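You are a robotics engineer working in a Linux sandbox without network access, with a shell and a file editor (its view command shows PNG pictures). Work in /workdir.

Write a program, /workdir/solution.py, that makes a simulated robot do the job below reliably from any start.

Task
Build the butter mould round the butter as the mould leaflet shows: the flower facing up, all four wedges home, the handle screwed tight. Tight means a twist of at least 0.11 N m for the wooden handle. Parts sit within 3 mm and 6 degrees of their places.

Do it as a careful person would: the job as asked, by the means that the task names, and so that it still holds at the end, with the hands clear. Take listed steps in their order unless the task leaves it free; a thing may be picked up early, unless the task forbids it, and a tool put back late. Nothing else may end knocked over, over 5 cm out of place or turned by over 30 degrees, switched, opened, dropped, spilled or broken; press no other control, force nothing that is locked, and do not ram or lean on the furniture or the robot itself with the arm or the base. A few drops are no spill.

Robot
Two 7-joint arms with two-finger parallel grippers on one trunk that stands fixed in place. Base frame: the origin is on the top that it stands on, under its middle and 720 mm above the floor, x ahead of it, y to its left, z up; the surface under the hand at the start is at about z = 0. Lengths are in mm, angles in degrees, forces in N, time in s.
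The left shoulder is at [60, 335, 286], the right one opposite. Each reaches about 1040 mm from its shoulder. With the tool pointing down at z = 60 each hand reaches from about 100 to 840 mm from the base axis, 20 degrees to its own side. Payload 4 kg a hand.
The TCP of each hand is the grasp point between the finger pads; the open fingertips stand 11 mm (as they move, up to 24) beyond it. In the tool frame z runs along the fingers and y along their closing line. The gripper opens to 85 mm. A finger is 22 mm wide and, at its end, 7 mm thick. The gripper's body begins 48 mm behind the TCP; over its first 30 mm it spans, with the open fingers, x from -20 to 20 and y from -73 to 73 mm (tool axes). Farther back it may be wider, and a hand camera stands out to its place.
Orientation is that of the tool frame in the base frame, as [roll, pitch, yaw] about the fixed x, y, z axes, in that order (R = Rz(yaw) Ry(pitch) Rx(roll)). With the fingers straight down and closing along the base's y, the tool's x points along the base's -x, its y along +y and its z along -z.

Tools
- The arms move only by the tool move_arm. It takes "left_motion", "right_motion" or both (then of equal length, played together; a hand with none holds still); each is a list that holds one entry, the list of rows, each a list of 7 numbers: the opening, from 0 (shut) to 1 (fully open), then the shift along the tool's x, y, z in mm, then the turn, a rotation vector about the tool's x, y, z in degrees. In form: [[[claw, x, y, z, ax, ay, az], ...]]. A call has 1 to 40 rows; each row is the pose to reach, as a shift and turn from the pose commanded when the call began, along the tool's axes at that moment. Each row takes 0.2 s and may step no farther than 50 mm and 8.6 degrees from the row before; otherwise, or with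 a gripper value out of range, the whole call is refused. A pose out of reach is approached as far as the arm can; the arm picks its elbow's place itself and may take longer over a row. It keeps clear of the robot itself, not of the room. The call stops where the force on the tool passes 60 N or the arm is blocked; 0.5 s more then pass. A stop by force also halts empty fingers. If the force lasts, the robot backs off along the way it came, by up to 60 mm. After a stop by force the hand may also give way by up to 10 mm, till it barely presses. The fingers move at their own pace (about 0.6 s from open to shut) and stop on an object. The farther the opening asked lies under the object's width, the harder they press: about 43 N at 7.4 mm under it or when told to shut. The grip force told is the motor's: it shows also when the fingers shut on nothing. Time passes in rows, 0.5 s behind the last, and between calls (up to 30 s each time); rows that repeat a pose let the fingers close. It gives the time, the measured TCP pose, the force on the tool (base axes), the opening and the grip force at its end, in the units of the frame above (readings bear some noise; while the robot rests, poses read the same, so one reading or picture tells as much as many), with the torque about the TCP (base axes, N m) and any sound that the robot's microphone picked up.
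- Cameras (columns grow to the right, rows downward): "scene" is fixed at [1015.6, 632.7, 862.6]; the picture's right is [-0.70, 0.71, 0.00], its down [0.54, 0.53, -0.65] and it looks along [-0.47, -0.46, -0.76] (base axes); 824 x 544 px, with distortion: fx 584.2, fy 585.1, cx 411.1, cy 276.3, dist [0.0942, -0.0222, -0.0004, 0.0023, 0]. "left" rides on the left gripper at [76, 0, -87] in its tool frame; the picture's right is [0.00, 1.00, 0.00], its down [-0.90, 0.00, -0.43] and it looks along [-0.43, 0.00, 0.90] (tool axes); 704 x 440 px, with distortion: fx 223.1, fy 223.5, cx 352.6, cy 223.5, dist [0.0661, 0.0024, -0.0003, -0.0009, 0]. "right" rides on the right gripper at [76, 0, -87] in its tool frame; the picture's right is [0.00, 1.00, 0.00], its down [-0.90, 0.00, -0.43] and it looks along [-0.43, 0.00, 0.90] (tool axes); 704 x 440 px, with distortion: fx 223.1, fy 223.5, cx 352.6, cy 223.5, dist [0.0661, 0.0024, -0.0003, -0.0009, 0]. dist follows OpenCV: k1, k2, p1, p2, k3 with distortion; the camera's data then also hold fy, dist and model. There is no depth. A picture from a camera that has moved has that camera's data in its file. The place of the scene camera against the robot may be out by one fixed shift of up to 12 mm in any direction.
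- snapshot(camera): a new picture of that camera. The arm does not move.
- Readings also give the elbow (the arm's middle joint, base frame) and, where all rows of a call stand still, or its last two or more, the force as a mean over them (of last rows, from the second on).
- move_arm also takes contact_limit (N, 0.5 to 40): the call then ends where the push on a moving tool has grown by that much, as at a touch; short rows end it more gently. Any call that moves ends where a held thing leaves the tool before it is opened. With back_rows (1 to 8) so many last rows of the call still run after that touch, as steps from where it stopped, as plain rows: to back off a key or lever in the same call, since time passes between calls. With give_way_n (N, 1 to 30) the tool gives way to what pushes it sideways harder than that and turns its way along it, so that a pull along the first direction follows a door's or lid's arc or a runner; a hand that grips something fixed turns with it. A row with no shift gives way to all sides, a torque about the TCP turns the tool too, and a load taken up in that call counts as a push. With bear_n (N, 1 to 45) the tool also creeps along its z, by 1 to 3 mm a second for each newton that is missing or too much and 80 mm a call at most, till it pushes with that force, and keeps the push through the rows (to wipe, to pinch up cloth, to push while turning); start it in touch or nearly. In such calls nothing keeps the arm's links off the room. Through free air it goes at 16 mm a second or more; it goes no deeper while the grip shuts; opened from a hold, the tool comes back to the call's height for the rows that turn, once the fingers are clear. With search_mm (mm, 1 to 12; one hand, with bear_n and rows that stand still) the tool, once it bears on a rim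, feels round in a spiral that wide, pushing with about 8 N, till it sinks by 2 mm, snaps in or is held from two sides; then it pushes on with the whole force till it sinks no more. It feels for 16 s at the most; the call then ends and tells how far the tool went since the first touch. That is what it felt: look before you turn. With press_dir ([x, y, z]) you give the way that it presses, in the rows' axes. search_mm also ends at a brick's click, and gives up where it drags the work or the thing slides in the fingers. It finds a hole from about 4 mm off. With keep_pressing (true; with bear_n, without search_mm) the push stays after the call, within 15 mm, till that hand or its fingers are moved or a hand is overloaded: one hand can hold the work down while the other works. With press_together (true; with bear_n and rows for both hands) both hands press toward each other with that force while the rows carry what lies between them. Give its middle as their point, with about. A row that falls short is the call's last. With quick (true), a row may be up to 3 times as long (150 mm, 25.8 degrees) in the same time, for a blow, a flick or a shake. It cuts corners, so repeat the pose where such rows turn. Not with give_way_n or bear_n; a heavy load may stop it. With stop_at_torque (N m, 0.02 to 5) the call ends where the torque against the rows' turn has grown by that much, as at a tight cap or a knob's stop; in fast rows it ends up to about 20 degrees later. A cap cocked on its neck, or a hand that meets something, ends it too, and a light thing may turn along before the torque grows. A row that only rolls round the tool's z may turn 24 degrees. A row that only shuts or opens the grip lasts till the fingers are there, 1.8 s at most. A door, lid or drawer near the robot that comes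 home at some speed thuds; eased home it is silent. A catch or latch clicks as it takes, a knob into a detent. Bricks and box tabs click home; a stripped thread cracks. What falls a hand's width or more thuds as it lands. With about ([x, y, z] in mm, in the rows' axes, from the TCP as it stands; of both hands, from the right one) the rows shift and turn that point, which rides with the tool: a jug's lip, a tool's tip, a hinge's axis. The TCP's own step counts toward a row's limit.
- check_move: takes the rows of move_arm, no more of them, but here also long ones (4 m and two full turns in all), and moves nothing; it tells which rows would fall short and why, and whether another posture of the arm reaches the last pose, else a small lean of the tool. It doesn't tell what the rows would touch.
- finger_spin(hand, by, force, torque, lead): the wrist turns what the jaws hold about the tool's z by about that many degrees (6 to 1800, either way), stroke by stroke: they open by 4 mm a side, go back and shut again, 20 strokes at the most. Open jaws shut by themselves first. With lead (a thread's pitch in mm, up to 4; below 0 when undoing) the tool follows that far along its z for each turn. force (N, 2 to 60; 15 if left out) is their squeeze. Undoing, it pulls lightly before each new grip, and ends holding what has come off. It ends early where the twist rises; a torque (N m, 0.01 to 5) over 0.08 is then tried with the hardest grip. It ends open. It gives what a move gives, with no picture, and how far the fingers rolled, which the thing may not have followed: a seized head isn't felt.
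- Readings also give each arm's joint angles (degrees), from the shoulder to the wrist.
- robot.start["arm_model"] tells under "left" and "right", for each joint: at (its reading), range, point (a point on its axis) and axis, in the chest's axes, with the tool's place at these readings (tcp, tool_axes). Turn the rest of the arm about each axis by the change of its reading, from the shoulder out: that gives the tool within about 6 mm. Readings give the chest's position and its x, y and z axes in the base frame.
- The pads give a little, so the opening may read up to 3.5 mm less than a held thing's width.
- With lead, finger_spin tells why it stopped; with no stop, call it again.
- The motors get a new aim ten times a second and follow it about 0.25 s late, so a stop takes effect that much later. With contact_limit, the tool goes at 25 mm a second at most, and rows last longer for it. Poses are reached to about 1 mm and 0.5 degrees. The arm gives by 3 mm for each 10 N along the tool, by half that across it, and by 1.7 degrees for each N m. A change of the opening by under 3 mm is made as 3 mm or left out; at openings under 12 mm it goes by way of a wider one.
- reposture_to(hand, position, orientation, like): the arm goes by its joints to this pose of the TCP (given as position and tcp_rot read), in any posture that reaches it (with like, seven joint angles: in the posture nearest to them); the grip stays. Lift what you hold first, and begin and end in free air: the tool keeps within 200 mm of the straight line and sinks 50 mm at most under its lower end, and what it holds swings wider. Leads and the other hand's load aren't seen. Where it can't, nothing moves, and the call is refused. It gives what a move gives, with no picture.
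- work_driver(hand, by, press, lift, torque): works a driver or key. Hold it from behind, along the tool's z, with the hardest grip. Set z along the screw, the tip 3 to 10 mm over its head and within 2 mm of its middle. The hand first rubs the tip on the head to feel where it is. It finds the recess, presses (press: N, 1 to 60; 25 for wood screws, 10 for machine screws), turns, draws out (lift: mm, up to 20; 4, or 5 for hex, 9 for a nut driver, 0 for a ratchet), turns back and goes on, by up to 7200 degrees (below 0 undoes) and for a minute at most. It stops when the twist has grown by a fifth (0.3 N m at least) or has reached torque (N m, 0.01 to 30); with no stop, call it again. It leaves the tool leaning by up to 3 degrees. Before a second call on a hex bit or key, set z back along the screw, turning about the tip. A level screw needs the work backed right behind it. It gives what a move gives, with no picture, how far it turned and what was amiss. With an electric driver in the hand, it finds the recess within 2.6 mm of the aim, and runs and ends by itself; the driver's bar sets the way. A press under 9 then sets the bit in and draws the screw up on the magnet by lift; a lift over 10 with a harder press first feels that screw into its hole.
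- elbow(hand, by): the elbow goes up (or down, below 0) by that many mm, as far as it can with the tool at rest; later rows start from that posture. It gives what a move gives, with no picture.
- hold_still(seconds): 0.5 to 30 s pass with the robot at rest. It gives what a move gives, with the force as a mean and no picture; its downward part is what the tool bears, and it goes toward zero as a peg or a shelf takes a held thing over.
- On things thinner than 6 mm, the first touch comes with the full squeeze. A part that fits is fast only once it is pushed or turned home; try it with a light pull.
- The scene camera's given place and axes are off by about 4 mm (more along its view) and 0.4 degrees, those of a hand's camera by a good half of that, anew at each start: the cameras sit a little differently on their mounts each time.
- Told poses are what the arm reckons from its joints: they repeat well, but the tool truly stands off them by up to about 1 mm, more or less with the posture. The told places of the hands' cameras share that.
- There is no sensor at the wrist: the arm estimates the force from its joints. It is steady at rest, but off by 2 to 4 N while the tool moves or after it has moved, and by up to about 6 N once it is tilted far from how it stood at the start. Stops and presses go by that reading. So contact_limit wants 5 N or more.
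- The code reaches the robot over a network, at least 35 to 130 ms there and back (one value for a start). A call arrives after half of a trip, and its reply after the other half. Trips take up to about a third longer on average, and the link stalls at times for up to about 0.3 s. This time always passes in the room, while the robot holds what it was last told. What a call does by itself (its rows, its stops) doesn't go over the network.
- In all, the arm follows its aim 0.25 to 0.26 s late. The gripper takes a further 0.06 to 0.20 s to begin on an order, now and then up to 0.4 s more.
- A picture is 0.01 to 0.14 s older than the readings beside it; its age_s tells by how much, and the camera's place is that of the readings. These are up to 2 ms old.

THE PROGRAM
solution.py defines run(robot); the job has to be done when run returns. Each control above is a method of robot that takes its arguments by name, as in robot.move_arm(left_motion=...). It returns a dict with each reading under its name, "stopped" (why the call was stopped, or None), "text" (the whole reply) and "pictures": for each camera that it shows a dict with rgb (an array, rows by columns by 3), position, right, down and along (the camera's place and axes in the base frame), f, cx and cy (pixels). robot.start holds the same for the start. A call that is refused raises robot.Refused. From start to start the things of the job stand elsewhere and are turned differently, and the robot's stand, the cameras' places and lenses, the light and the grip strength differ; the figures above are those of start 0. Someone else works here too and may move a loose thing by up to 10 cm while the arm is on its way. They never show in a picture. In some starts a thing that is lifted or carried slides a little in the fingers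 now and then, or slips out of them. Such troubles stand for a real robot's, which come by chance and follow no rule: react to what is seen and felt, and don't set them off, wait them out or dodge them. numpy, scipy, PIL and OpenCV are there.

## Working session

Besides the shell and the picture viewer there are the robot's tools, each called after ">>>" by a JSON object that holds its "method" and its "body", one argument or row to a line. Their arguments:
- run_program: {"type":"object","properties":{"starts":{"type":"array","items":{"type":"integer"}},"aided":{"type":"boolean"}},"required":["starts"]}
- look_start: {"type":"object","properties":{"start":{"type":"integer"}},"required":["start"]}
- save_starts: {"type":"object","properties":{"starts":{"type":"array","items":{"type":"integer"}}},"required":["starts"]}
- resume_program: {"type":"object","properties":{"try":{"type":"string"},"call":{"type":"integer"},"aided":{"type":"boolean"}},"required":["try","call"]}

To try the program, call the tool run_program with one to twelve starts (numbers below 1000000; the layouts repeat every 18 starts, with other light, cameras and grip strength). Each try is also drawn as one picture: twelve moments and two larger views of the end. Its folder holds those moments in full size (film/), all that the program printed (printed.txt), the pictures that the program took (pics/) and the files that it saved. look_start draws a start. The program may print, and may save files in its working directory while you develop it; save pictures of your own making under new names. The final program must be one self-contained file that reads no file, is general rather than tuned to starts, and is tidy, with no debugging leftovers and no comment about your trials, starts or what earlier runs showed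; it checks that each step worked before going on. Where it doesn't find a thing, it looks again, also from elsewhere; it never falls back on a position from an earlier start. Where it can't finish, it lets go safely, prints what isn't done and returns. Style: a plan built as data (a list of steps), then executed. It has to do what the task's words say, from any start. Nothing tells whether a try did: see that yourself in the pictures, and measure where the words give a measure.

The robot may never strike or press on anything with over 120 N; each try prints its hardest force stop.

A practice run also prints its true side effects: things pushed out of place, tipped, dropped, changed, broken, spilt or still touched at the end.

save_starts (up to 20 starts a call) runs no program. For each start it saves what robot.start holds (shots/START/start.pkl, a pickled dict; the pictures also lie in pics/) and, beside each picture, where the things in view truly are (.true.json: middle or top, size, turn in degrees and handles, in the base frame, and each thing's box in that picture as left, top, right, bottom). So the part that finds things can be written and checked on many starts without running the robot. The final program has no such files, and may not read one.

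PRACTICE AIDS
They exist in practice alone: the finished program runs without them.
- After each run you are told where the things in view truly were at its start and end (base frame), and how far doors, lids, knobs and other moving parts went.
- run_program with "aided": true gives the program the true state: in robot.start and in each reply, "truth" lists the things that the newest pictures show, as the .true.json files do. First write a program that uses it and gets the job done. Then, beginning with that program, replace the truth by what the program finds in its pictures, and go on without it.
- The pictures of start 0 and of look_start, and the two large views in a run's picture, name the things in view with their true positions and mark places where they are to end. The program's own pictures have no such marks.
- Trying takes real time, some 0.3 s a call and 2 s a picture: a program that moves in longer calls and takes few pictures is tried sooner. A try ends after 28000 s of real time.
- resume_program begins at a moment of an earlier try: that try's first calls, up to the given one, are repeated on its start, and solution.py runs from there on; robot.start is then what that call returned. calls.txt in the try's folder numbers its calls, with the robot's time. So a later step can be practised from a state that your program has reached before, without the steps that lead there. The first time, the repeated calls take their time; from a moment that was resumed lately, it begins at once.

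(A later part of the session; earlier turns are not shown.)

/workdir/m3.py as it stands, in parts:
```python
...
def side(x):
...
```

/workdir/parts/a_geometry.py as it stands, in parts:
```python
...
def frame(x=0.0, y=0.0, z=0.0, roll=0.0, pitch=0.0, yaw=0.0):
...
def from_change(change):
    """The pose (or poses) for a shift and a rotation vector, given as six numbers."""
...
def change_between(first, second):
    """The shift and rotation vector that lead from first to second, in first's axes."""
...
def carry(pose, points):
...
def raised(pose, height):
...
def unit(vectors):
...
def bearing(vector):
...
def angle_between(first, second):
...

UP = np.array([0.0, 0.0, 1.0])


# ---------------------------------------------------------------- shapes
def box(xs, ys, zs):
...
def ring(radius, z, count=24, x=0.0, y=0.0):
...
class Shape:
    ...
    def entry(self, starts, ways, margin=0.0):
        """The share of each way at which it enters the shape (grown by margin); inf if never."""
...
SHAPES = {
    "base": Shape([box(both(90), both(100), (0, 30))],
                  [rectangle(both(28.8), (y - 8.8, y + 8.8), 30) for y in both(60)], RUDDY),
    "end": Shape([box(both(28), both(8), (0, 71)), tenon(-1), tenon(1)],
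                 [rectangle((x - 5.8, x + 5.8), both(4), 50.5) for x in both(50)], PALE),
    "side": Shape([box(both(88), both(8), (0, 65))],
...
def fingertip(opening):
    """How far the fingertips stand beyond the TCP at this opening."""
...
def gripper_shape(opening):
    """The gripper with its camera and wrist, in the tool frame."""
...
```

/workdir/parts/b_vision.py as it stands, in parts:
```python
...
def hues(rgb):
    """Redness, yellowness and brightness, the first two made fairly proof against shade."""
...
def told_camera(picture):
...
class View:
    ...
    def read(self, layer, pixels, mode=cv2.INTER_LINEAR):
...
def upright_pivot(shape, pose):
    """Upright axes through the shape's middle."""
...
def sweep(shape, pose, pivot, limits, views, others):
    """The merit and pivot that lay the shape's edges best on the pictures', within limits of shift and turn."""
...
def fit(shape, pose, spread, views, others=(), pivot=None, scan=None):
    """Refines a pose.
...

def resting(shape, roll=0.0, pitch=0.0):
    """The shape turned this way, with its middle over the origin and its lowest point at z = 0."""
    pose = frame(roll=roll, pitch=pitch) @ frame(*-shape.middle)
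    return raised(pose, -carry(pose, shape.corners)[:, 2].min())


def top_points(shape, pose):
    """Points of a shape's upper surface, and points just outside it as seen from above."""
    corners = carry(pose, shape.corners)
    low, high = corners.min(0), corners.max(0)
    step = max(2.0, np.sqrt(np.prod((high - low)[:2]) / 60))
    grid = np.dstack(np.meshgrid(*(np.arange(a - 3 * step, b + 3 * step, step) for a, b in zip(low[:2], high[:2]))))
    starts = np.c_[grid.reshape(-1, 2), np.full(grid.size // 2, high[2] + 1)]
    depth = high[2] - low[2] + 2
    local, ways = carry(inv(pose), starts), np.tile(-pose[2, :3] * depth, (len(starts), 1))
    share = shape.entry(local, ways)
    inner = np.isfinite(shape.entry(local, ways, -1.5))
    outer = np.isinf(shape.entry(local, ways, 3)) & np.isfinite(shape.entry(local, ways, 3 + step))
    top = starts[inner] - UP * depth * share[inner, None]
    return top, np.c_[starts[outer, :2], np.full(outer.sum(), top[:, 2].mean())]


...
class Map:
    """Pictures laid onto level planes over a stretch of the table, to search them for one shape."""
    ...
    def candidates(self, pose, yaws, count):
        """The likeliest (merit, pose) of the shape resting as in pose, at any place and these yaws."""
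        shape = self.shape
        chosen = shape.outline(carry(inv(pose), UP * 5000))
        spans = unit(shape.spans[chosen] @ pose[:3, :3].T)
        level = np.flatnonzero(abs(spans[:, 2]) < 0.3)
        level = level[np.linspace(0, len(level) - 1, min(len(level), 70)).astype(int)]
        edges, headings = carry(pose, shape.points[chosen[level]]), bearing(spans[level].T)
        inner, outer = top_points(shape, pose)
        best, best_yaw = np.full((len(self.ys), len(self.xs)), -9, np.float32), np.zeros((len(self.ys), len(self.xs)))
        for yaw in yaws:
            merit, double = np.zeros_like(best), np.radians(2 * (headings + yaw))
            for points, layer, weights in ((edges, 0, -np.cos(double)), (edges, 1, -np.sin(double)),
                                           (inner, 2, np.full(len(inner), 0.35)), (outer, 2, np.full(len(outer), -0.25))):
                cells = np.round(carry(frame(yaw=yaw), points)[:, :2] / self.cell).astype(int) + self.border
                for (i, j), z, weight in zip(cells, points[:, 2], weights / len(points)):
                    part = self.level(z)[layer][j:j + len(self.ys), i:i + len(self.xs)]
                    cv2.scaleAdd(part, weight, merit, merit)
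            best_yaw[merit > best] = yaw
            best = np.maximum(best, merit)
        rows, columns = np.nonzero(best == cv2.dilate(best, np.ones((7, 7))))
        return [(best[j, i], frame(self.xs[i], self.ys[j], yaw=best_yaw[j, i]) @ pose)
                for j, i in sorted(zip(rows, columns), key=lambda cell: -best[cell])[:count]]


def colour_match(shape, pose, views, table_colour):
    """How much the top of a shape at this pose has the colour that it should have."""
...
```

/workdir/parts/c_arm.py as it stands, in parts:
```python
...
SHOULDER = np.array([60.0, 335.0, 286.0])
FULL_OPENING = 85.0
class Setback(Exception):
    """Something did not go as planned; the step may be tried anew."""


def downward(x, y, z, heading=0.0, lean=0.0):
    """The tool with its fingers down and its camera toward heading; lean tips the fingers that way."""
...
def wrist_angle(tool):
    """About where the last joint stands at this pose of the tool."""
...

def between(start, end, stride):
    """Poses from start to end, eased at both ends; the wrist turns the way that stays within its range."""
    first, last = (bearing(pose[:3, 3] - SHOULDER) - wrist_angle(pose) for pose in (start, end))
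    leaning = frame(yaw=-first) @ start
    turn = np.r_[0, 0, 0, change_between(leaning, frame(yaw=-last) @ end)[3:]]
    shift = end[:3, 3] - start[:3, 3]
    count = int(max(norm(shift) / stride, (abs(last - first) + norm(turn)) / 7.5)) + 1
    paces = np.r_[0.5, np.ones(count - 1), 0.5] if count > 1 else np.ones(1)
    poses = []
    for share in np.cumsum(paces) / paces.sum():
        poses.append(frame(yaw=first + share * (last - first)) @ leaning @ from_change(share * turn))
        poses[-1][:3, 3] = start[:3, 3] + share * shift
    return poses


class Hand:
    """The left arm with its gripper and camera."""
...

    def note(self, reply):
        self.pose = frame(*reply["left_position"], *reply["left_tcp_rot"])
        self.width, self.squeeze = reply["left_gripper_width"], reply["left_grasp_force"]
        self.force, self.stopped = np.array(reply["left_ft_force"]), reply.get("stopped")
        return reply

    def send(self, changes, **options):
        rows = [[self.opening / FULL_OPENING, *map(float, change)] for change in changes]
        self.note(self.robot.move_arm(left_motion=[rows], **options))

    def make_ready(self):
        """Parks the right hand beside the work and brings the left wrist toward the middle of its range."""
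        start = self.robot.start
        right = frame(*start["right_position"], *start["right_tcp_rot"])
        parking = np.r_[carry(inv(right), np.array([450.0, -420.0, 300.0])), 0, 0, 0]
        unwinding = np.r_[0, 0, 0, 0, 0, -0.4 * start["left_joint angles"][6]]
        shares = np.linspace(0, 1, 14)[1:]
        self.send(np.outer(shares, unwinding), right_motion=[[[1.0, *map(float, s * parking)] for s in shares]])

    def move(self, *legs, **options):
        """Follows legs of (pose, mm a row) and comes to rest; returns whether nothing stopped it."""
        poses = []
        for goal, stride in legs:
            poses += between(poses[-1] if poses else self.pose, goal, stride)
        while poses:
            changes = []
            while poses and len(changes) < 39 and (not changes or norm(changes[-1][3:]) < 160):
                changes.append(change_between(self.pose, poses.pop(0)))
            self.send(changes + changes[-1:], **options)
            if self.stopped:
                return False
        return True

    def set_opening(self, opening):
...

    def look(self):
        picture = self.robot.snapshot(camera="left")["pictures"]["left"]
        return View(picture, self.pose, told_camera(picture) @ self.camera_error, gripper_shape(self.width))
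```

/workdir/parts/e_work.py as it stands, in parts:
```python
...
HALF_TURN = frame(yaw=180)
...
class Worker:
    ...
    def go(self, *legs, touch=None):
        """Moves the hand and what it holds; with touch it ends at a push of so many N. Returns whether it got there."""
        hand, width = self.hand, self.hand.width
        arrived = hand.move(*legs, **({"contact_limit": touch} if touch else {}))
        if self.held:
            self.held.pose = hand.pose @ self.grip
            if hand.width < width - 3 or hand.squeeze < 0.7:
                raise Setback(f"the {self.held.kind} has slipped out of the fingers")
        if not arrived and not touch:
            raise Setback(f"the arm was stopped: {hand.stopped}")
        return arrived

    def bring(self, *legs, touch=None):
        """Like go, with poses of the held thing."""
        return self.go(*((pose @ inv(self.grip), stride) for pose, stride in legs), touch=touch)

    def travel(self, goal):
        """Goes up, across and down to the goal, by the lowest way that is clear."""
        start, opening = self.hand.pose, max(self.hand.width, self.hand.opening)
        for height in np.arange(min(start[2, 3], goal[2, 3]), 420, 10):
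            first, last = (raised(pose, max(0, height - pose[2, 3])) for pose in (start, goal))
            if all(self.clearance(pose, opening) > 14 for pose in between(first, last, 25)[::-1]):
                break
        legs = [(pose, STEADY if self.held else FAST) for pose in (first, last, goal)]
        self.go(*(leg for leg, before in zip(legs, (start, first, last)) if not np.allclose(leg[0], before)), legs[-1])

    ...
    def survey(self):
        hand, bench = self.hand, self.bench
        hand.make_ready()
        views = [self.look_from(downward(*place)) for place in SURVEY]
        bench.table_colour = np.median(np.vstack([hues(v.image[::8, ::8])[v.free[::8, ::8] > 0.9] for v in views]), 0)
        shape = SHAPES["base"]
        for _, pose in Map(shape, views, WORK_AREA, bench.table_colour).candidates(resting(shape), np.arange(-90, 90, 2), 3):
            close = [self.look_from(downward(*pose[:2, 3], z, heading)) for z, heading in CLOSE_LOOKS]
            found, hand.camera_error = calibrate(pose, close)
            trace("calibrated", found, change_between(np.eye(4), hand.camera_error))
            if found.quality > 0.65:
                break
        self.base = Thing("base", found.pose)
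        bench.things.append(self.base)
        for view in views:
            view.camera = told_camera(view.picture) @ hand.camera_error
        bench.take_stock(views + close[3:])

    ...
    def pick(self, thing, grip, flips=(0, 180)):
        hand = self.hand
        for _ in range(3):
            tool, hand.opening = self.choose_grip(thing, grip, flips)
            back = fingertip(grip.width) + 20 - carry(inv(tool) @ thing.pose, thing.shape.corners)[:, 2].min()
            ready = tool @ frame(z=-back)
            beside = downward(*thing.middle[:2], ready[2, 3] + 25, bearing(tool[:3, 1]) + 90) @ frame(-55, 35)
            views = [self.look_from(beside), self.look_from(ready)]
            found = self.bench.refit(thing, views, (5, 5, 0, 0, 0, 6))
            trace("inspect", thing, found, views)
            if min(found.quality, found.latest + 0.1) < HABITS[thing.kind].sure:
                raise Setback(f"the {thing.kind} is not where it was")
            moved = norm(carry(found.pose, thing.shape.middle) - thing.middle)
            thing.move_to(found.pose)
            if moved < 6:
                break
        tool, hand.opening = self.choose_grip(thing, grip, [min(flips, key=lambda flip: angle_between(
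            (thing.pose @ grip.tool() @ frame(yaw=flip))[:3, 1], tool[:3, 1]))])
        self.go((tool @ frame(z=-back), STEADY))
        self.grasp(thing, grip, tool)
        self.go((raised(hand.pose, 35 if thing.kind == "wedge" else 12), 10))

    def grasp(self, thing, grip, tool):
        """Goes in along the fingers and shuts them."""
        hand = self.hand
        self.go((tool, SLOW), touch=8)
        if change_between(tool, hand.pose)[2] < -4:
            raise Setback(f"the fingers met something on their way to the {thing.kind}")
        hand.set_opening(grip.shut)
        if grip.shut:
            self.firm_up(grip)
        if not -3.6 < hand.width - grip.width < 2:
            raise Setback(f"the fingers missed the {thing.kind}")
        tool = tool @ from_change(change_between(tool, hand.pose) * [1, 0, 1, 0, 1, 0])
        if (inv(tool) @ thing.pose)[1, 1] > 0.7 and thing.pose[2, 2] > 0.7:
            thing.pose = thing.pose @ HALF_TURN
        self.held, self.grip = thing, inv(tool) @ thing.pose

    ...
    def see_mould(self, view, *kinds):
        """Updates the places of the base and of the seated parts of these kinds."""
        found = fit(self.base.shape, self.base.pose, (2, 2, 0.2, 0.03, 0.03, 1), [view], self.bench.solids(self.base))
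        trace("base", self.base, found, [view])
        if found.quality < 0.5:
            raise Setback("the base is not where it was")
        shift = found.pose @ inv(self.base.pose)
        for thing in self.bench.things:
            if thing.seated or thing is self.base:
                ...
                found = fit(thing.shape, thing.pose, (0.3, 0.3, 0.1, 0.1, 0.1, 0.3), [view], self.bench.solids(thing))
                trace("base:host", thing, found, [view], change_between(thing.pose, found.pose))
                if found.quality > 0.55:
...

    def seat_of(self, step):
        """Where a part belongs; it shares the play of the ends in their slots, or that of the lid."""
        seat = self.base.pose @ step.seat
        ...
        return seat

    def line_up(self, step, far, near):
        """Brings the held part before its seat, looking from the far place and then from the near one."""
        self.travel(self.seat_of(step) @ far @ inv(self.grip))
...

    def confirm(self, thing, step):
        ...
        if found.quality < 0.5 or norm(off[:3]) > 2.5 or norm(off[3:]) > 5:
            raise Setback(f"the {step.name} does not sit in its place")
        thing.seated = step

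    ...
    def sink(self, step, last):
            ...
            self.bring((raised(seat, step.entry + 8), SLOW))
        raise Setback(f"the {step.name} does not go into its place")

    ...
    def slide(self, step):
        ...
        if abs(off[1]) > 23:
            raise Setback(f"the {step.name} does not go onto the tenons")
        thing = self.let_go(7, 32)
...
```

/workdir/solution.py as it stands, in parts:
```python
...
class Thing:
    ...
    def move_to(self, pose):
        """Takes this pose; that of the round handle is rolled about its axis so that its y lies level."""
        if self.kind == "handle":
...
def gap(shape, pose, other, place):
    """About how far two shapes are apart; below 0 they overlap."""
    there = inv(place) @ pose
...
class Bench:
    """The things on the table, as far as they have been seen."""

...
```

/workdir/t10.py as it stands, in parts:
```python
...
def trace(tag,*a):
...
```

```bash
cd /workdir && cp -r parts parts_v2 && python3 - <<'E'
p='parts/c_arm.py'; s=open(p).read()
s=s.replace('''    """Something did not go as planned; the step may be tried anew."""
''','''    """Something did not go as planned; thing is the one whose place is now in doubt."""

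    def __init__(self, message, thing=None):
        super().__init__(message)
        self.thing = thing
''')
s=s.replace('''def between(''','''def strain(tool):
    """How awkward a pose of the tool is for the arm; inf if the wrist or the camera would be in trouble."""
    lean, wrist = angle_between(tool[:3, 2], -UP), abs(wrist_angle(tool))
    outward = unit(tool[:2, 3] - SHOULDER[:2]) @ tool[:2, 2]
    if lean > 57 or tool[2, 0] < -0.66 or wrist > 155 or not -0.35 < outward < 0.62:
        return np.inf
    return (lean / 30) ** 2 + wrist / 100


def between(''')
old=s[s.index("    def note("):s.index("    def make_ready")]
new='''    def note(self, reply):
        self.pose = self.aim = frame(*reply["left_position"], *reply["left_tcp_rot"])
        self.width, self.squeeze = reply["left_gripper_width"], reply["left_grasp_force"]
        self.stopped = reply.get("stopped")
        return reply

    def send(self, changes, **options):
        """Sends rows, and keeps track of the commanded pose from which the next ones will count."""
        aim = self.aim @ from_change(changes[-1])
        self.note(self.robot.move_arm(left_motion=[[[self.opening / FULL_OPENING, *map(float, change)]
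                                                    for change in changes]], **options))
        error = change_between(aim, self.pose)
        if not self.stopped and norm(error) < 4:
            self.aim = aim @ from_change(error * 0.3 * np.any(changes))

'''
s=s.replace(old,new)
s=s.replace("poses[-1] if poses else self.pose, goal","poses[-1] if poses else self.aim, goal").replace("change_between(self.pose, poses.pop(0))","change_between(self.aim, poses.pop(0))")
s=s.replace('''    def look(self):''','''    def holds_something(self):
        return self.width > 3 and self.squeeze > 0.7

    def look(self):''')
open(p,'w').write(s)

p='parts/b_vision.py'; s=open(p).read()
s=s.replace("abs(spans[:, 2]) < 0.3)","abs(spans[:, 2]) < 0.65)")
open(p,'w').write(s)
p='parts/a_geometry.py'; s=open(p).read()
s=s.replace("UP = np.array([0.0, 0.0, 1.0])\n","UP = np.array([0.0, 0.0, 1.0])\nHALF_TURN = frame(yaw=180)\n")
open(p,'w').write(s)
E
cat > parts/d_bench.py <<'E'


# ---------------------------------------------------------------- what stands where

WORK_AREA = ((200, 760), (-260, 760))

# How far a thing may be off a pose found for it, along and about upright axes.
FLAT = (4, 4, 0.001, 0.001, 0.001, 4)
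STANDING = (4, 4, 0.5, 0.1, 0.1, 4)
LEANING = (4, 4, 3, 6, 6, 6)

# Postures as roll, pitch and yaw; the yaw lays the axis of the next quarter turn toward upright along x.
UPRIGHT, ON_END, ON_FACE, ON_EDGE = (0, 0, 0), (0, -90, 90), (90, 0, 0), (90, 0, 90)
LYING = (0, 86, 90)
TILTS = [tilt for tilt in itertools.product((-26, -13, 0, 13, 26), repeat=2) if any(tilt)]


@dataclass
class Habit:
    """What is known of a kind of thing before looking."""
    number: int = 1
    levels: tuple = (0,)                        # heights at which it is laid out
    fallen: dict = field(default_factory=dict)  # other postures, with their quarter turns from upright
    posture: tuple = UPRIGHT                    # as it is laid out
    sure: float = 0.48                          # the share of its edges that must be met
    spread: tuple = STANDING
    scan: tuple = (6, 6, 0, 0, 0, 8)
    turns: tuple = (0,)
    yaws: float = 90

    @property
    def postures(self):
        return {UPRIGHT: 0, **self.fallen}


HABITS = {
    "base": Habit(spread=FLAT),
    "end": Habit(2, (10,), {ON_FACE: 1, (180, 0, 0): 2}),
    "side": Habit(2, (10,), {ON_END: 1, ON_EDGE: 2}),
    "butter": Habit(1, (10,), {ON_END: 1, ON_EDGE: 2}),
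    "plate": Habit(1, (0, 10), {ON_END: 1, ON_EDGE: 2, (180, 0, 90): 2}, spread=LEANING),
    "lid": Habit(1, (10,), {ON_END: 1, ON_FACE: 1, (130, 0, 0): 2, (180, 31, 90): 2}),
    "wedge": Habit(4, (12,), {ON_END: 1, ON_FACE: 1}, sure=0.3, scan=(5, 5, 0, 0, 0, 30)),
    "handle": Habit(1, (0, 10), {LYING: 1}, LYING, sure=0.45, spread=LEANING, turns=(0, 180)),
    "board": Habit(sure=0.35, spread=FLAT),
    "rack": Habit(sure=0.35, spread=FLAT, turns=(0, 180)),
    "leaflet": Habit(sure=0.3, spread=FLAT, scan=(3, 40, 0, 0, 0, 1), yaws=30),
}
LOADS = {"board": ("end", "side"), "rack": ("butter",)}
NESTING = [{"wedge", "rack"}, {"wedge", "end"}, {"end", "base"}, {"side", "end"}, {"handle", "lid"}]
LOCKED_BY = {"end": "side", "plate": "butter", "butter": "side", "side": "wedge", "lid": "handle"}


@dataclass(eq=False)
class Thing:
    kind: str
    pose: np.ndarray
    seated: object = None       # the step that has fitted it

    @property
    def shape(self):
        return SHAPES[self.kind]

    @property
    def habit(self):
        return HABITS[self.kind]

    @property
    def middle(self):
        return carry(self.pose, self.shape.middle)

    @property
    def posture(self):
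        def folded(up):
            return np.r_[abs(up[:2]), up[2]]
        return min(self.habit.postures, key=lambda turn: norm(folded(frame(0, 0, 0, *turn)[2, :3]) - folded(self.pose[2, :3])))

    def move_to(self, pose):
        """Takes this pose; that of the round handle is rolled about its axis so that its y lies level."""
        if self.kind == "handle":
            axis = pose[:3, 2]
            level = unit(np.cross(UP, axis) if abs(axis[2]) < 0.9 else np.cross(axis, [1, 0, 0]))
            pose = pose.copy()
            pose[:3, :2] = np.c_[np.cross(level, axis), level]
        self.pose = pose


def around(point, reach):
    return [(c - reach, c + reach) for c in point[:2]]


def nearest_views(views, point):
    return sorted(views, key=lambda view: norm(view.camera[:3, 3] - point))[:4]


def gap(shape, pose, other, place):
    """About how far two shapes are apart; below 0 they overlap."""
    there = inv(place) @ pose
    rough = other.distance(carry(there, shape.middle[None]))[0] - shape.radius
    if rough > 40:
        return rough
    return min(other.distance(carry(there, shape.points)).min(),
               shape.distance(carry(inv(there), other.points)).min())


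def levelled(shape, pose):
    """The tilt of a pose, and the pose turned about the shape's middle until one of its axes stands upright."""
    axis = pose[:3, abs(pose[2, :3]).argmax()]
    axis = axis * np.sign(axis[2])
    tilt, middle = angle_between(axis, UP), carry(pose, shape.middle)
    return tilt, from_change(np.r_[middle, tilt * unit(np.cross(axis, UP))]) @ frame(*-middle) @ pose


class Bench:
    """The things on the table, as far as they have been seen."""

    def __init__(self):
        self.things, self.table_colour = [], None
        self.lost = [Thing(kind, frame()) for kind, habit in HABITS.items() for _ in range(habit.number)]

    def of_kind(self, *kinds):
        return [thing for thing in self.things if thing.kind in kinds]

    def solids(self, *left_out):
        return [(thing.shape, thing.pose) for thing in self.things if thing not in left_out]

    def clearance(self, shape, pose, *left_out):
        return min([gap(shape, pose, *solid) for solid in self.solids(*left_out)], default=np.inf)

    def ground(self, places, *left_out):
        """The height of the highest surface at each of these places."""
        starts, heights = np.c_[places[:, :2], np.full(len(places), 300.0)], np.zeros(len(places))
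        for shape, pose in self.solids(*left_out):
            share = shape.entry(carry(inv(pose), starts), np.tile(-300 * pose[2, :3], (len(starts), 1)))
            heights = np.maximum(heights, 300 * (1 - share))
        return heights

    def place(self, thing, pose):
        """Notes where a thing is; the fitted parts go with the base."""
        if thing.kind == "base":
            for part in self.things:
                if part.seated:
                    part.pose = pose @ inv(thing.pose) @ part.pose
        thing.move_to(pose)
        if thing in self.lost:
            self.lost.remove(thing)
            self.things.append(thing)

    def lose(self, thing):
        if thing in self.things:
            self.things.remove(thing)
            self.lost.append(thing)
            thing.seated = None

    def is_locked(self, thing):
        """Whether a fitted part is hidden or held in its place by a later one."""
        return thing.seated and any(other.seated for other in self.of_kind(LOCKED_BY.get(thing.kind)))

    def refit(self, thing, views, scan=None):
        """The best fit of a thing to these views, from where it is thought to be; a wrong colour lowers its quality."""
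        shape, others, spread = thing.shape, self.solids(thing), thing.habit.spread
        if levelled(shape, thing.pose)[0] < 0.5 and spread != LEANING or spread == FLAT:
            found = fit(shape, thing.pose, spread, views, others, scan=scan)
        else:
            found = fit(shape, thing.pose, LEANING, views, others, scan=scan)
            tilt, level = levelled(shape, found.pose)
            if tilt < 3.5 and thing.posture != LYING:
                flat = fit(shape, level, STANDING, views, others)
                found = flat if flat.quality > found.quality - 0.04 else found
        found.quality *= min(1, 0.5 + 2 * colour_match(shape, found.pose, views, self.table_colour))
        return found

    def guesses(self, chart, kind, rests, hints=(), scans=()):
        """The likeliest fits of a thing that rests in one of these ways, or lies near one of the hints."""
        shape, habit = SHAPES[kind], HABITS[kind]
        yaws = np.arange(-habit.yaws, habit.yaws, min(12, np.degrees(2 * chart.cell / shape.radius)))
        peaks = [peak for rest in rests for peak in chart.candidates(rest, yaws, max(5, 60 // len(rests)))]
        screened = []
        for pose in [*hints, *(pose for _, pose in sorted(peaks, key=lambda peak: -peak[0])[:200])]:
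            views = nearest_views(chart.views, carry(pose, shape.middle))
            for limits in (habit.scan, *scans):
                pivot = upright_pivot(shape, pose)
                merit, moved = sweep(shape, pose, pivot, limits, views, ())
                pose = moved @ inv(pivot) @ pose
            screened.append((merit, Thing(kind, pose), views))
        best = sorted(screened[len(hints):], key=lambda entry: -entry[0])[:10 + 3 * habit.number + len(rests) // 8]
        return [(kind, self.refit(thing, views)) for _, thing, views in screened[:len(hints)] + best]

    def has_room_for(self, thing):
        for other in self.things:
            if {thing.kind, other.kind} not in NESTING and (
                    gap(thing.shape, thing.pose, other.shape, other.pose) < -3
                    or other.kind == thing.kind and norm(other.middle - thing.middle) < 9):
                return False
        return carry(thing.pose, thing.shape.corners)[:, 2].min() > -4

    def admit(self, guesses, bar=0.0):
        """Takes good guesses for lost things, those that explain the most edges first."""
        for kind, found in sorted(guesses, key=lambda guess: -guess[1].count * (guess[1].quality - HABITS[guess[0]].sure)):
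            thing = next((thing for thing in self.lost if thing.kind == kind), None)
            if thing and found.quality > thing.habit.sure + bar and self.has_room_for(Thing(kind, found.pose)):
                self.place(thing, found.pose)
                trace("found", thing, found)

    def lost_kinds(self):
        return list(dict.fromkeys(thing.kind for thing in self.lost))

    def take_stock(self, views):
        """Searches for all that is missing as it is laid out; the boards are sought under what stands on them."""
        def search(kind, area):
            shape, habit = SHAPES[kind], HABITS[kind]
            rests = [frame(z=level, yaw=turn) @ resting(shape, *habit.posture) for level in habit.levels for turn in habit.turns]
            return self.guesses(Map(shape, views, area, self.table_colour), kind, rests)

        self.admit([guess for kind in self.lost_kinds() if kind not in LOADS for guess in search(kind, WORK_AREA)])
        for kind in self.lost_kinds():
            if load := self.of_kind(*LOADS.get(kind, ())):
                self.admit(search(kind, around(np.mean([thing.middle for thing in load], 0), 45)))

    def hunt(self, views, area, hints, tilts=TILTS):
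        """Searches an area for the lost things in every posture: lying level at first, and then leaning on something."""
        grid = np.array(list(itertools.product(*(np.arange(low, high, 5.0) for low, high in area))))
        heights, cells = np.unique((self.ground(grid, *self.of_kind("leaflet")) / 5).round() * 5, return_counts=True)
        levels, guesses = {0, 10, *heights[cells > 25]}, []
        charts = {kind: Map(SHAPES[kind], views, area, self.table_colour) for kind in self.lost_kinds()}
        for leans, bar in (([(0, 0)], 0.17), (tilts, 0.0)):
            for kind in self.lost_kinds():
                shape, habit = SHAPES[kind], HABITS[kind]
                if habit.fallen and leans:
                    rests = [frame(z=level, yaw=turn) @ resting(shape, *posture, frame(0, 0, 0, *lean))
                             for posture in habit.postures for turn in ((0, 180) if posture[1] or posture[0] % 180 else (0,))
                             for level in levels for lean in leans]
                    guesses += self.guesses(charts[kind], kind, rests, hints.get(kind, ()), ((0, 0, 7, 7, 7, 0), (3, 3, 0, 0, 0, 3)))
                elif bar:
                    guesses += self.guesses(charts[kind], kind, [frame(yaw=turn) @ resting(shape) for turn in habit.turns])
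            self.admit(guesses, bar)

    def review(self, views, area):
        """Checks the things in an area against new views; returns whether any of them has gone."""
        gone = False
        for thing in list(self.things):
            if all(low < c < high for c, (low, high) in zip(thing.middle, area)) and not self.is_locked(thing):
                found = self.refit(thing, nearest_views(views, thing.middle), (4, 4, 0, 0, 0, 4))
                trace("review", thing, found)
                if found.quality > thing.habit.sure:
                    if norm(carry(found.pose, thing.shape.middle) - thing.middle) > 2.5:
                        thing.seated = None
                    self.place(thing, found.pose)
                elif found.quality < 0.7 * thing.habit.sure and found.count > 25:
                    self.lose(thing)
                    gone = True
        return gone

    def free_places(self, thing, rest):
        """Poses in which a thing could rest this way on a level surface with room round it, the handiest first."""
        places = itertools.product(range(380, 661, 35), range(-100, 701, 35))
        for place in sorted(places, key=lambda place: norm(place - thing.middle[:2]) + 0.7 * norm(np.subtract(place, 480))):
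            pose = frame(*place, yaw=bearing(place - SHOULDER[:2])) @ rest
            footing = np.vstack([carry(pose, thing.shape.corners), pose[:3, 3]])
            under = self.ground(footing + 6 * unit(footing - footing.mean(0)), thing)
            if under.max() < min(13, under.min() + 2) and self.clearance(thing.shape, raised(pose, under[0] + 35), thing) > 33:
                yield raised(pose, under[0])
E
python3 - <<'E'
p='/workdir/parts/b_vision.py'; s=open(p).read()
old=s[s.index("def resting("):s.index("def top_points")]
new='''def resting(shape, roll=0.0, pitch=0.0, yaw=0.0, lean=np.eye(4)):
    """The shape turned this way, with its middle over the origin and its lowest point at z = 0."""
    pose = lean @ frame(roll=roll, pitch=pitch, yaw=yaw) @ frame(*-shape.middle)
    return raised(pose, -carry(pose, shape.corners)[:, 2].min())


'''
open(p,'w').write(s.replace(old,new))
E
git mv 2>/dev/null; rm parts/e_work.py
cat > parts/e_grips.py <<'E'


# ---------------------------------------------------------------- choosing a grip

@dataclass
class Grip:
    """The fingertips' pose on a part, the part's width there, and how much wider the fingers come."""
    tips: np.ndarray
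    width: float
    room: float = 14

    @property
    def tool(self):
        return self.tips @ frame(z=-fingertip(self.width))

    @property
    def opening(self):
        return min(self.width + self.room, FULL_OPENING)


# The grips by which upright parts are fitted, and how far they may be shifted along the part.
USUAL_GRIPS = {
    "end": (Grip(downward(0, 0, 39), 16, 26), ()),
    "side": (Grip(downward(0, 0, 35), 16, 26), (20, -20)),
    "plate": (Grip(downward(0, 0, 3), 54, 22), (12, -12, 22, -22)),
    "butter": (Grip(downward(0, 0, 8), 52, 22), ()),
    "wedge": (Grip(downward(0, 0, 52), 16, 16), ()),
    "lid": (Grip(downward(0, 0, 16), 26, 24), ()),
    "handle": (Grip(downward(0, 0, 22), 35.5, 24), ()),
}
SIDE_TOP_GRIP = Grip(downward(0, 0, 56.5), 16)


def across(axes, z, half_x, half_y, half_z):
    """Pairs of a block's faces, each as a pose with its y through them, and the block's half sizes in that pose."""
    pairs = {"x": (frame(z=z, yaw=90), (half_y, half_x, half_z)), "y": (frame(z=z), (half_x, half_y, half_z)),
             "z": (frame(z=z, roll=90), (half_x, half_z, half_y))}
    return [pairs[axis] for axis in axes]


# The faces by which a part can be held when it lies otherwise.
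FACES = {
    "end": across("xyz", 35.5, 28, 8, 35.5),
    "side": across("yz", 32.5, 88, 8, 32.5),
    "plate": across("yz", 8, 50.8, 26.8, 8),
    "butter": across("yz", 19, 49.7, 26, 19),
    "wedge": across("xy", 50, 4.7, 7.7, 19.7) + across("z", 35, 4.7, 7.7, 35),
    "lid": across("yz", 7.3, 50.8, 26.9, 7.3) + [(frame(z=21.5, yaw=yaw), (3, 13, 6)) for yaw in (0, 90)],
    "handle": [(frame(z=34, yaw=yaw), (3, 17.75, 4.5)) for yaw in (0, 12, -12, 24, -24)],
}
PAD = box(np.arange(-9.75, 10, 1.5), (0,), np.arange(-1, -29, -1.5))     # points of a pad, 2.25 square mm each


def usual_grips(thing):
    """The usual grip and variants of it for tight places, each with its cost."""
    grip, shifts = USUAL_GRIPS[thing.kind]
    for room, back, shift, flip in itertools.product((grip.room, 9), (0, 3, 6), (0, *shifts), (0, 180)):
        yield back + abs(shift) / 8 + 2 * (room < grip.room), Grip(grip.tips @ frame(x=shift, z=-back, yaw=flip), grip.width, room)


def other_grips(thing, rest):
    """Grips, each with its cost, that keep the gripper off the ground as the thing lies now and as it is to rest."""
    shape, ups = thing.shape, (thing.pose[2, :3], rest[2, :3])
    for (faces, half), angle, flip in itertools.product(FACES[thing.kind], range(0, 360, 4), (0, 180)):
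        width, axes = 2 * half[1], (faces @ frame(pitch=angle) @ frame(yaw=flip))[:3, :3]
        if any(axes[:, 2] @ up > -0.54 or axes[:, 0] @ up < -0.66 for up in ups):
            continue
        tips = carry(faces, box(*(np.linspace(-h - 10, h + 10, 9) if k != 1 else (0,) for k, h in enumerate(half))))
        gripper = (gripper_shape(round(width)).corners - UP * fingertip(width)) @ axes.T
        for up in ups:
            lack = (shape.corners @ up).min() + 1.5 - (gripper @ up).min() - tips @ up
            tips = tips + np.outer(lack.clip(0) / (axes[:, 2] @ up), axes[:, 2])
        for tip in tips[np.unique((tips / 3).round(), axis=0, return_index=True)[1]]:
            touching = (abs(carry(inv(faces), tip + PAD @ axes.T)[:, ::2]) < half[::2]).all(1)
            if touching.sum() >= 19:
                centre, pose = PAD[touching].mean(0), frame(*tip)
                pose[:3, :3] = axes
                lever = norm(carry(inv(pose), shape.middle)[::2] - centre[::2])
                cost = (lever + 25) / np.sqrt(touching.sum()) + norm(centre + UP * 10) / 10
                yield cost, Grip(pose, width, 20)
                yield cost + 1, Grip(pose, width, 8)


class GripPlanner:
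    """Finds how a thing can be picked up without touching others, and where it has to be put down first."""

    def __init__(self, bench, thing, seat):
        self.bench, self.thing, self.seats = bench, thing, (seat, seat @ HALF_TURN)

    def is_clear(self, grip, pose, margin, along=(0, 15, 40)):
        """Whether the gripper can come to the thing at this pose, and shut."""
        thing = self.thing
        for back, opening in ((0, grip.width), *((back, grip.opening) for back in along)):
            gripper, tool = gripper_shape(round(opening)), pose @ grip.tool @ frame(z=-back)
            _, ys, zs = carry(tool, gripper.corners).T
            if (zs.min() < min(margin, 0.5) or ys.min() < -300 or ys.max() > 820
                    or opening > grip.width and gap(gripper, tool, thing.shape, pose) < 1
                    or self.bench.clearance(gripper, tool, thing) < margin):
                return False
        return True

    def ranked(self, options):
        costs = [(cost + strain(self.thing.pose @ grip.tool), grip) for cost, grip in options]
        return [grip for cost, grip in sorted(costs, key=lambda entry: entry[0]) if cost < np.inf]

    def usual(self, margin):
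        if self.thing.pose[2, 2] > 0.9:
            for grip in self.ranked(usual_grips(self.thing)):
                if self.is_clear(grip, self.thing.pose, margin):
                    return grip, min(self.seats, key=lambda seat: strain(seat @ grip.tool)), True

    def into(self, posture, yaws, margin):
        """A grip and a place to bring the thing into a posture; a wedge cannot stand and goes straight to its seat."""
        thing = self.thing
        direct = thing.kind == "wedge" and posture == UPRIGHT
        for half_turn in (np.eye(4), HALF_TURN)[:1 if posture == UPRIGHT else 2]:
            rest, places = resting(thing.shape, *posture) @ half_turn, None
            for grip in self.ranked((cost + (angle_between(-grip.tips[:3, 2], rest[2, :3]) / 30) ** 2, grip)
                                    for cost, grip in other_grips(thing, rest))[:2500]:
                if self.is_clear(grip, thing.pose, margin):
                    if places is None:
                        rows = zip(*(self.bench.free_places(thing, frame(yaw=yaw) @ rest) for yaw in yaws))
                        places = [self.seats] if direct else list(itertools.islice(rows, 25))
                    for place in (place for row in places for place in sorted(row, key=lambda place: strain(place @ grip.tool))):
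                        if strain(place @ grip.tool) < np.inf and self.is_clear(grip, place, 1.2, (0, 30)):
                            return grip, place, direct

    def plan(self):
        """The grip, the pose that the thing is to get, and whether that is its seat."""
        turns, now = self.thing.habit.postures, self.thing.posture
        for margin in (2.0, 0.3, -1.5):
            found = self.usual(margin)
            for posture in turns:
                if not found and turns[posture] < turns[now]:
                    found = self.into(posture, (0, 90, 180, 270), margin)
            if found := found or self.into(now, (0, 180), margin):
                trace("grip", self.thing, margin, self.thing.pose @ found[0].tool, found[0].opening, found[1], found[1] @ found[0].tool)
                return found
        raise Setback(f"the {self.thing.kind} cannot be gripped where it lies", self.thing)
E
cat > parts/f_work.py <<'E'


# ---------------------------------------------------------------- handling the parts

FAST, STEADY, SLOW, CREEP = 38.0, 22.0, 5.0, 1.5       # mm a row

# Places of the hand to look from: x, y, z and heading over the table, or round a spot.
SURVEY = [(480, 580, 230, 90), (500, 380, 230, 90), (510, 170, 230, 90), (510, -30, 220, 90),
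          (510, -60, 200, 0), (560, 200, 220, 0), (580, 480, 220, 0), (400, 560, 230, 0)]
ROUND_THE_BASE = [(0, 0, 200, 0), (0, 0, 135, 90), (0, 0, 135, 0), (0, 0, 135, -90)]
ROUND_A_SPOT = [(20, 60, 170, 90), (-30, 60, 170, 0), (30, -40, 170, 0), (-30, -50, 170, -90)]
SHIFTS = [(0, 0), (45, 50), (-40, -45), (-35, 50), (45, -45)]
NUDGES = [(0, 0), (0.5, 0.4), (-0.5, -0.4)]
SOFT_SQUEEZE = 2.3          # how far under the butter's width the fingers are asked to shut
TWIST = 0.15                # N m


class Worker:
    def __init__(self, robot, plan):
        self.hand, self.bench, self.plan = Hand(robot), Bench(), plan
        self.base = next(thing for thing in self.bench.lost if thing.kind == "base")
        self.held = self.grip = self.taken_from = None      # grip is the held thing's pose in the tool's frame
        self.surveys = self.setbacks = 0

    # ---- getting about

    def clearance(self, tool, opening, floor=0.0):
        solids = [(gripper_shape(round(opening)), tool)] + ([(self.held.shape, tool @ self.grip)] if self.held else [])
        return min(min(self.bench.clearance(shape, pose, self.held), carry(pose, shape.corners)[:, 2].min() - floor)
                   for shape, pose in solids)

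    def go(self, *legs, touch=None):
        """Moves the hand and what it holds; with touch it ends at a push of so many N. Returns whether it got there."""
        hand, thing, width = self.hand, self.held, self.hand.width
        arrived = hand.move(*legs, **({"contact_limit": touch} if touch else {}))
        if thing:
            thing.pose = hand.pose @ self.grip
            if hand.width < width - 3 or not hand.holds_something():
                raise Setback(f"the {thing.kind} has slipped", thing)
        if not (arrived or touch or "left the tool" in hand.stopped):
            raise Setback(f"the arm was {hand.stopped}", thing)
        return arrived

    def bring(self, *legs, touch=None):
        """Like go, with poses of the held thing."""
        return self.go(*((pose @ inv(self.grip), stride) for pose, stride in legs), touch=touch)

    def travel(self, goal):
        """Goes up, across and down to the goal, by the lowest way that is clear."""
        hand = self.hand
        for _ in range(3):
            start, opening = hand.aim, max(hand.width, hand.opening)
            for height in np.arange(min(start[2, 3], goal[2, 3]), 420, 8):
                first, last = (raised(pose, max(0, height - pose[2, 3])) for pose in (start, goal))
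                floor = 30 * (norm(start[:2, 3] - goal[:2, 3]) > 90)
                if all(self.clearance(pose, opening, floor) > 14 for pose in [first, *between(first, last, 25)][::-1]):
                    break
            stops = [pose for pose, before in ((first, start), (last, first), (goal, last)) if not np.allclose(pose, before)]
            if self.go(*((pose, STEADY if self.held else FAST) for pose in stops)):
                return

    def look_from(self, pose):
        while self.clearance(pose, self.hand.opening) < 15:
            pose = raised(pose, 8)
        self.travel(pose)
        return self.hand.look()

    def look_round(self, places, x=0.0, y=0.0):
        return [self.look_from(frame(x, y) @ downward(*place)) for place in places]

    # ---- finding things

    def survey(self):
        """Looks over the whole table for what is missing, each time from other places and more thoroughly."""
        hand, bench = self.hand, self.bench
        hand.opening = FULL_OPENING
        views = self.look_round(SURVEY, *SHIFTS[self.surveys % len(SHIFTS)])
        self.surveys += 1
        if bench.table_colour is None:
            views += self.calibrate(views)
        bench.take_stock(views)
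        if self.surveys > 1:
            bench.hunt(views, WORK_AREA, self.hints(), TILTS if self.surveys > 3 else ())

    def calibrate(self, views):
        """Finds the base, and from close views of it how the camera sits on the hand; returns one of those views."""
        hand, shape = self.hand, self.base.shape
        colour = np.median(np.vstack([hues(view.image[::8, ::8])[view.free[::8, ::8] > 0.9] for view in views]), 0)
        for _, pose in Map(shape, views, WORK_AREA, colour).candidates(resting(shape), np.arange(-90, 90, 2), 3):
            close = self.look_round(ROUND_THE_BASE, *pose[:2, 3])
            found, error = calibrate(pose, close)
            trace("calibrated", found, change_between(np.eye(4), error))
            if found.quality > 0.6:
                hand.camera_error, self.bench.table_colour = error, colour
                self.bench.place(self.base, found.pose)
                for view in views:
                    view.camera = told_camera(view.picture) @ error
                return close[-1:]
        raise Setback("the base has not been found")

    def hints(self):
        """Where the lost things were last, and the seats that they may have got into."""
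        return {kind: [thing.pose for thing in self.bench.lost if thing.kind == kind]
                + [self.seat_of(step) for step in self.open_steps() if step.kind == kind] for kind in self.bench.lost_kinds()}

    def look_again(self, spot, doubtful=None):
        """Looks round a spot, checks what stands there and searches it for what has gone."""
        bench, area = self.bench, around(spot, 140)
        self.hand.opening = FULL_OPENING
        views = self.look_round(ROUND_A_SPOT, *(spot[:2] + 0.4 * np.array(SHIFTS[self.setbacks % len(SHIFTS)])))
        if doubtful:
            bench.lose(doubtful)
            bench.hunt(views, area, self.hints())
        if bench.review(views, area):
            bench.hunt(views, area, self.hints())

    # ---- picking up and putting down

    def fetch(self, thing, step):
        """Picks a part up to fit it; one that lies fallen or hemmed in is first set upright in the open."""
        for _ in range(6):
            grip, place, is_seat = self.approach(thing, step)
            self.taken_from = thing.pose
            self.grasp(thing, grip)
            self.lift()
            if is_seat:
                self.grip = self.grip @ inv(place) @ self.seat_of(step)
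                return
            self.set_down(place)
        raise Setback(f"the {thing.kind} could not be set upright", thing)

    def approach(self, thing, step):
        """Plans a grip and brings the fingers before the thing, looking at it from two places."""
        for _ in range(3):
            grip, *rest = GripPlanner(self.bench, thing, self.seat_of(step)).plan()
            tool, self.hand.opening = thing.pose @ grip.tool, grip.opening
            back = frame(z=carry(inv(grip.tool), thing.shape.corners)[:, 2].min() - fingertip(grip.width) - 20)
            beside = downward(*thing.middle[:2], (tool @ back)[2, 3] + 25, bearing(tool[:3, 1]) + 90) @ frame(-55, 35)
            views = [self.look_from(beside), self.look_from(tool @ back)]
            found = self.bench.refit(thing, views, thing.habit.scan)
            trace("inspect", thing, found, views)
            if min(found.quality, found.latest + 0.1) < thing.habit.sure:
                raise Setback(f"the {thing.kind} is not where it was", thing)
            self.bench.place(thing, found.pose)
            if norm(change_between(tool, thing.pose @ grip.tool) / [4, 4, 4, 8, 8, 8]) < 1:
                break
        self.go((thing.pose @ grip.tool @ back, STEADY))
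        return grip, *rest

    def grasp(self, thing, grip):
        """Goes in along the fingers and shuts them."""
        hand, tool = self.hand, thing.pose @ grip.tool
        self.go((tool, SLOW), touch=8)
        if norm(change_between(tool, hand.pose)) > 4.5:
            raise Setback(f"the fingers did not get to the {thing.kind}", thing)
        if thing.kind == "butter":
            self.shut_softly(grip.width)
        else:
            hand.set_opening(0)
        if not -4 < hand.width - grip.width < 2:
            raise Setback(f"the fingers missed the {thing.kind}", thing)
        self.held = thing
        self.grip = inv(tool @ from_change(change_between(tool, hand.pose) * [1, 0, 1, 0, 1, 0])) @ thing.pose

    def shut_softly(self, width):
        """Shuts the fingers anew, a little farther each time, till they hold with a few N."""
        hand, opening = self.hand, width - SOFT_SQUEEZE
        for _ in range(6):
            hand.set_opening(opening)
            hand.send(np.zeros((2, 6)))
            if hand.squeeze > 2.0:
                return
            opening -= 0.1 if hand.squeeze > 1.0 else 0.5
            hand.set_opening(width + 6)

    def lift(self):
        """Raises the held thing; one that lies under something is first drawn out sideways."""
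        start, opening = self.hand.aim, self.hand.width
        least = min(self.clearance(start, opening), 0) - 2
        for shift in [np.zeros(3), *ring(15, 2, 8), *ring(30, 2, 8), *ring(50, 2, 8)]:
            free = frame(*shift) @ start
            if all(self.clearance(pose, opening) > least for pose in between(start, free, 6) + between(free, raised(free, 48), 8)):
                self.go((free, SLOW), (raised(free, 14), 8)) if shift.any() else self.go((raised(start, 14), 8))
                return

    def set_down(self, pose):
        thing = self.held
        self.travel(raised(pose, 22) @ inv(self.grip))
        self.see_held(self.hand.look())
        self.bring((raised(pose, 4), SLOW), (raised(pose, -4), CREEP), touch=6)
        self.let_go()
        thing.move_to(pose)

    def let_go(self, room=14, back=40):
        hand, self.held = self.hand, None
        hand.set_opening(hand.width + room)
        self.go((hand.aim @ frame(z=-back), 15))

    def free_the_hand(self):
        """Puts down what is held, in the open or where it came from, and draws the fingers back."""
        hand, thing = self.hand, self.held
        hand.send(np.zeros((2, 6)))
        if thing and hand.holds_something():
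            rest = min((resting(thing.shape, *thing.posture) @ turn for turn in (np.eye(4), HALF_TURN)),
                       key=lambda rest: norm(rest[2, :3] - thing.pose[2, :3]))
            places = itertools.chain(*(itertools.islice(self.bench.free_places(thing, frame(yaw=yaw) @ rest), 1) for yaw in (0, 180)))
            place = min(places, key=lambda place: strain(place @ inv(self.grip)), default=self.taken_from)
            if self.bench.clearance(thing.shape, thing.pose, thing) > 1.5:
                return self.set_down(self.taken_from if thing.kind == "wedge" and self.taken_from[2, 2] > 0.9 else place)
        self.let_go(8 * (hand.squeeze > 0.7))

    # ---- looking at the work

    def see_held(self, view):
        """Updates how the held thing sits in the fingers, as it may have slid; returns whether it was made out."""
        thing, pose = self.held, view.tool @ self.grip
        pivot, others = view.tool @ frame(z=fingertip(self.hand.width) - 10), self.bench.solids(thing)
        found = fit(thing.shape, pose, (0.5, 0.3, 0.6, 0.2, 0.3, 0.4), [view], others, pivot)
        slid = fit(thing.shape, pose, (3, 0.5, 3, 0.5, 3, 2), [view], others, pivot, (8, 0, 13, 0, 12, 0))
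        trace("held", thing, found, [view], slid.quality, change_between(pivot, slid.pose @ inv(pose) @ pivot))
        if slid.quality > found.quality + 0.06:
            found = slid
        if found.quality > 0.4:
            self.grip, thing.pose = inv(view.tool) @ found.pose, found.pose
        return found.quality > 0.4

    def see_mould(self, view, kind):
        """Updates the places of the base and of the fitted parts of one kind."""
        bench, base = self.bench, self.base
        found = fit(base.shape, base.pose, (2, 2, 0.2, 0.03, 0.03, 1), [view], bench.solids(base))
        trace("base", base, found, [view])
        if found.quality < 0.45:
            raise Setback("the base is not where it was", base)
        bench.place(base, found.pose)
        for thing in bench.of_kind(kind):
            if thing.seated:
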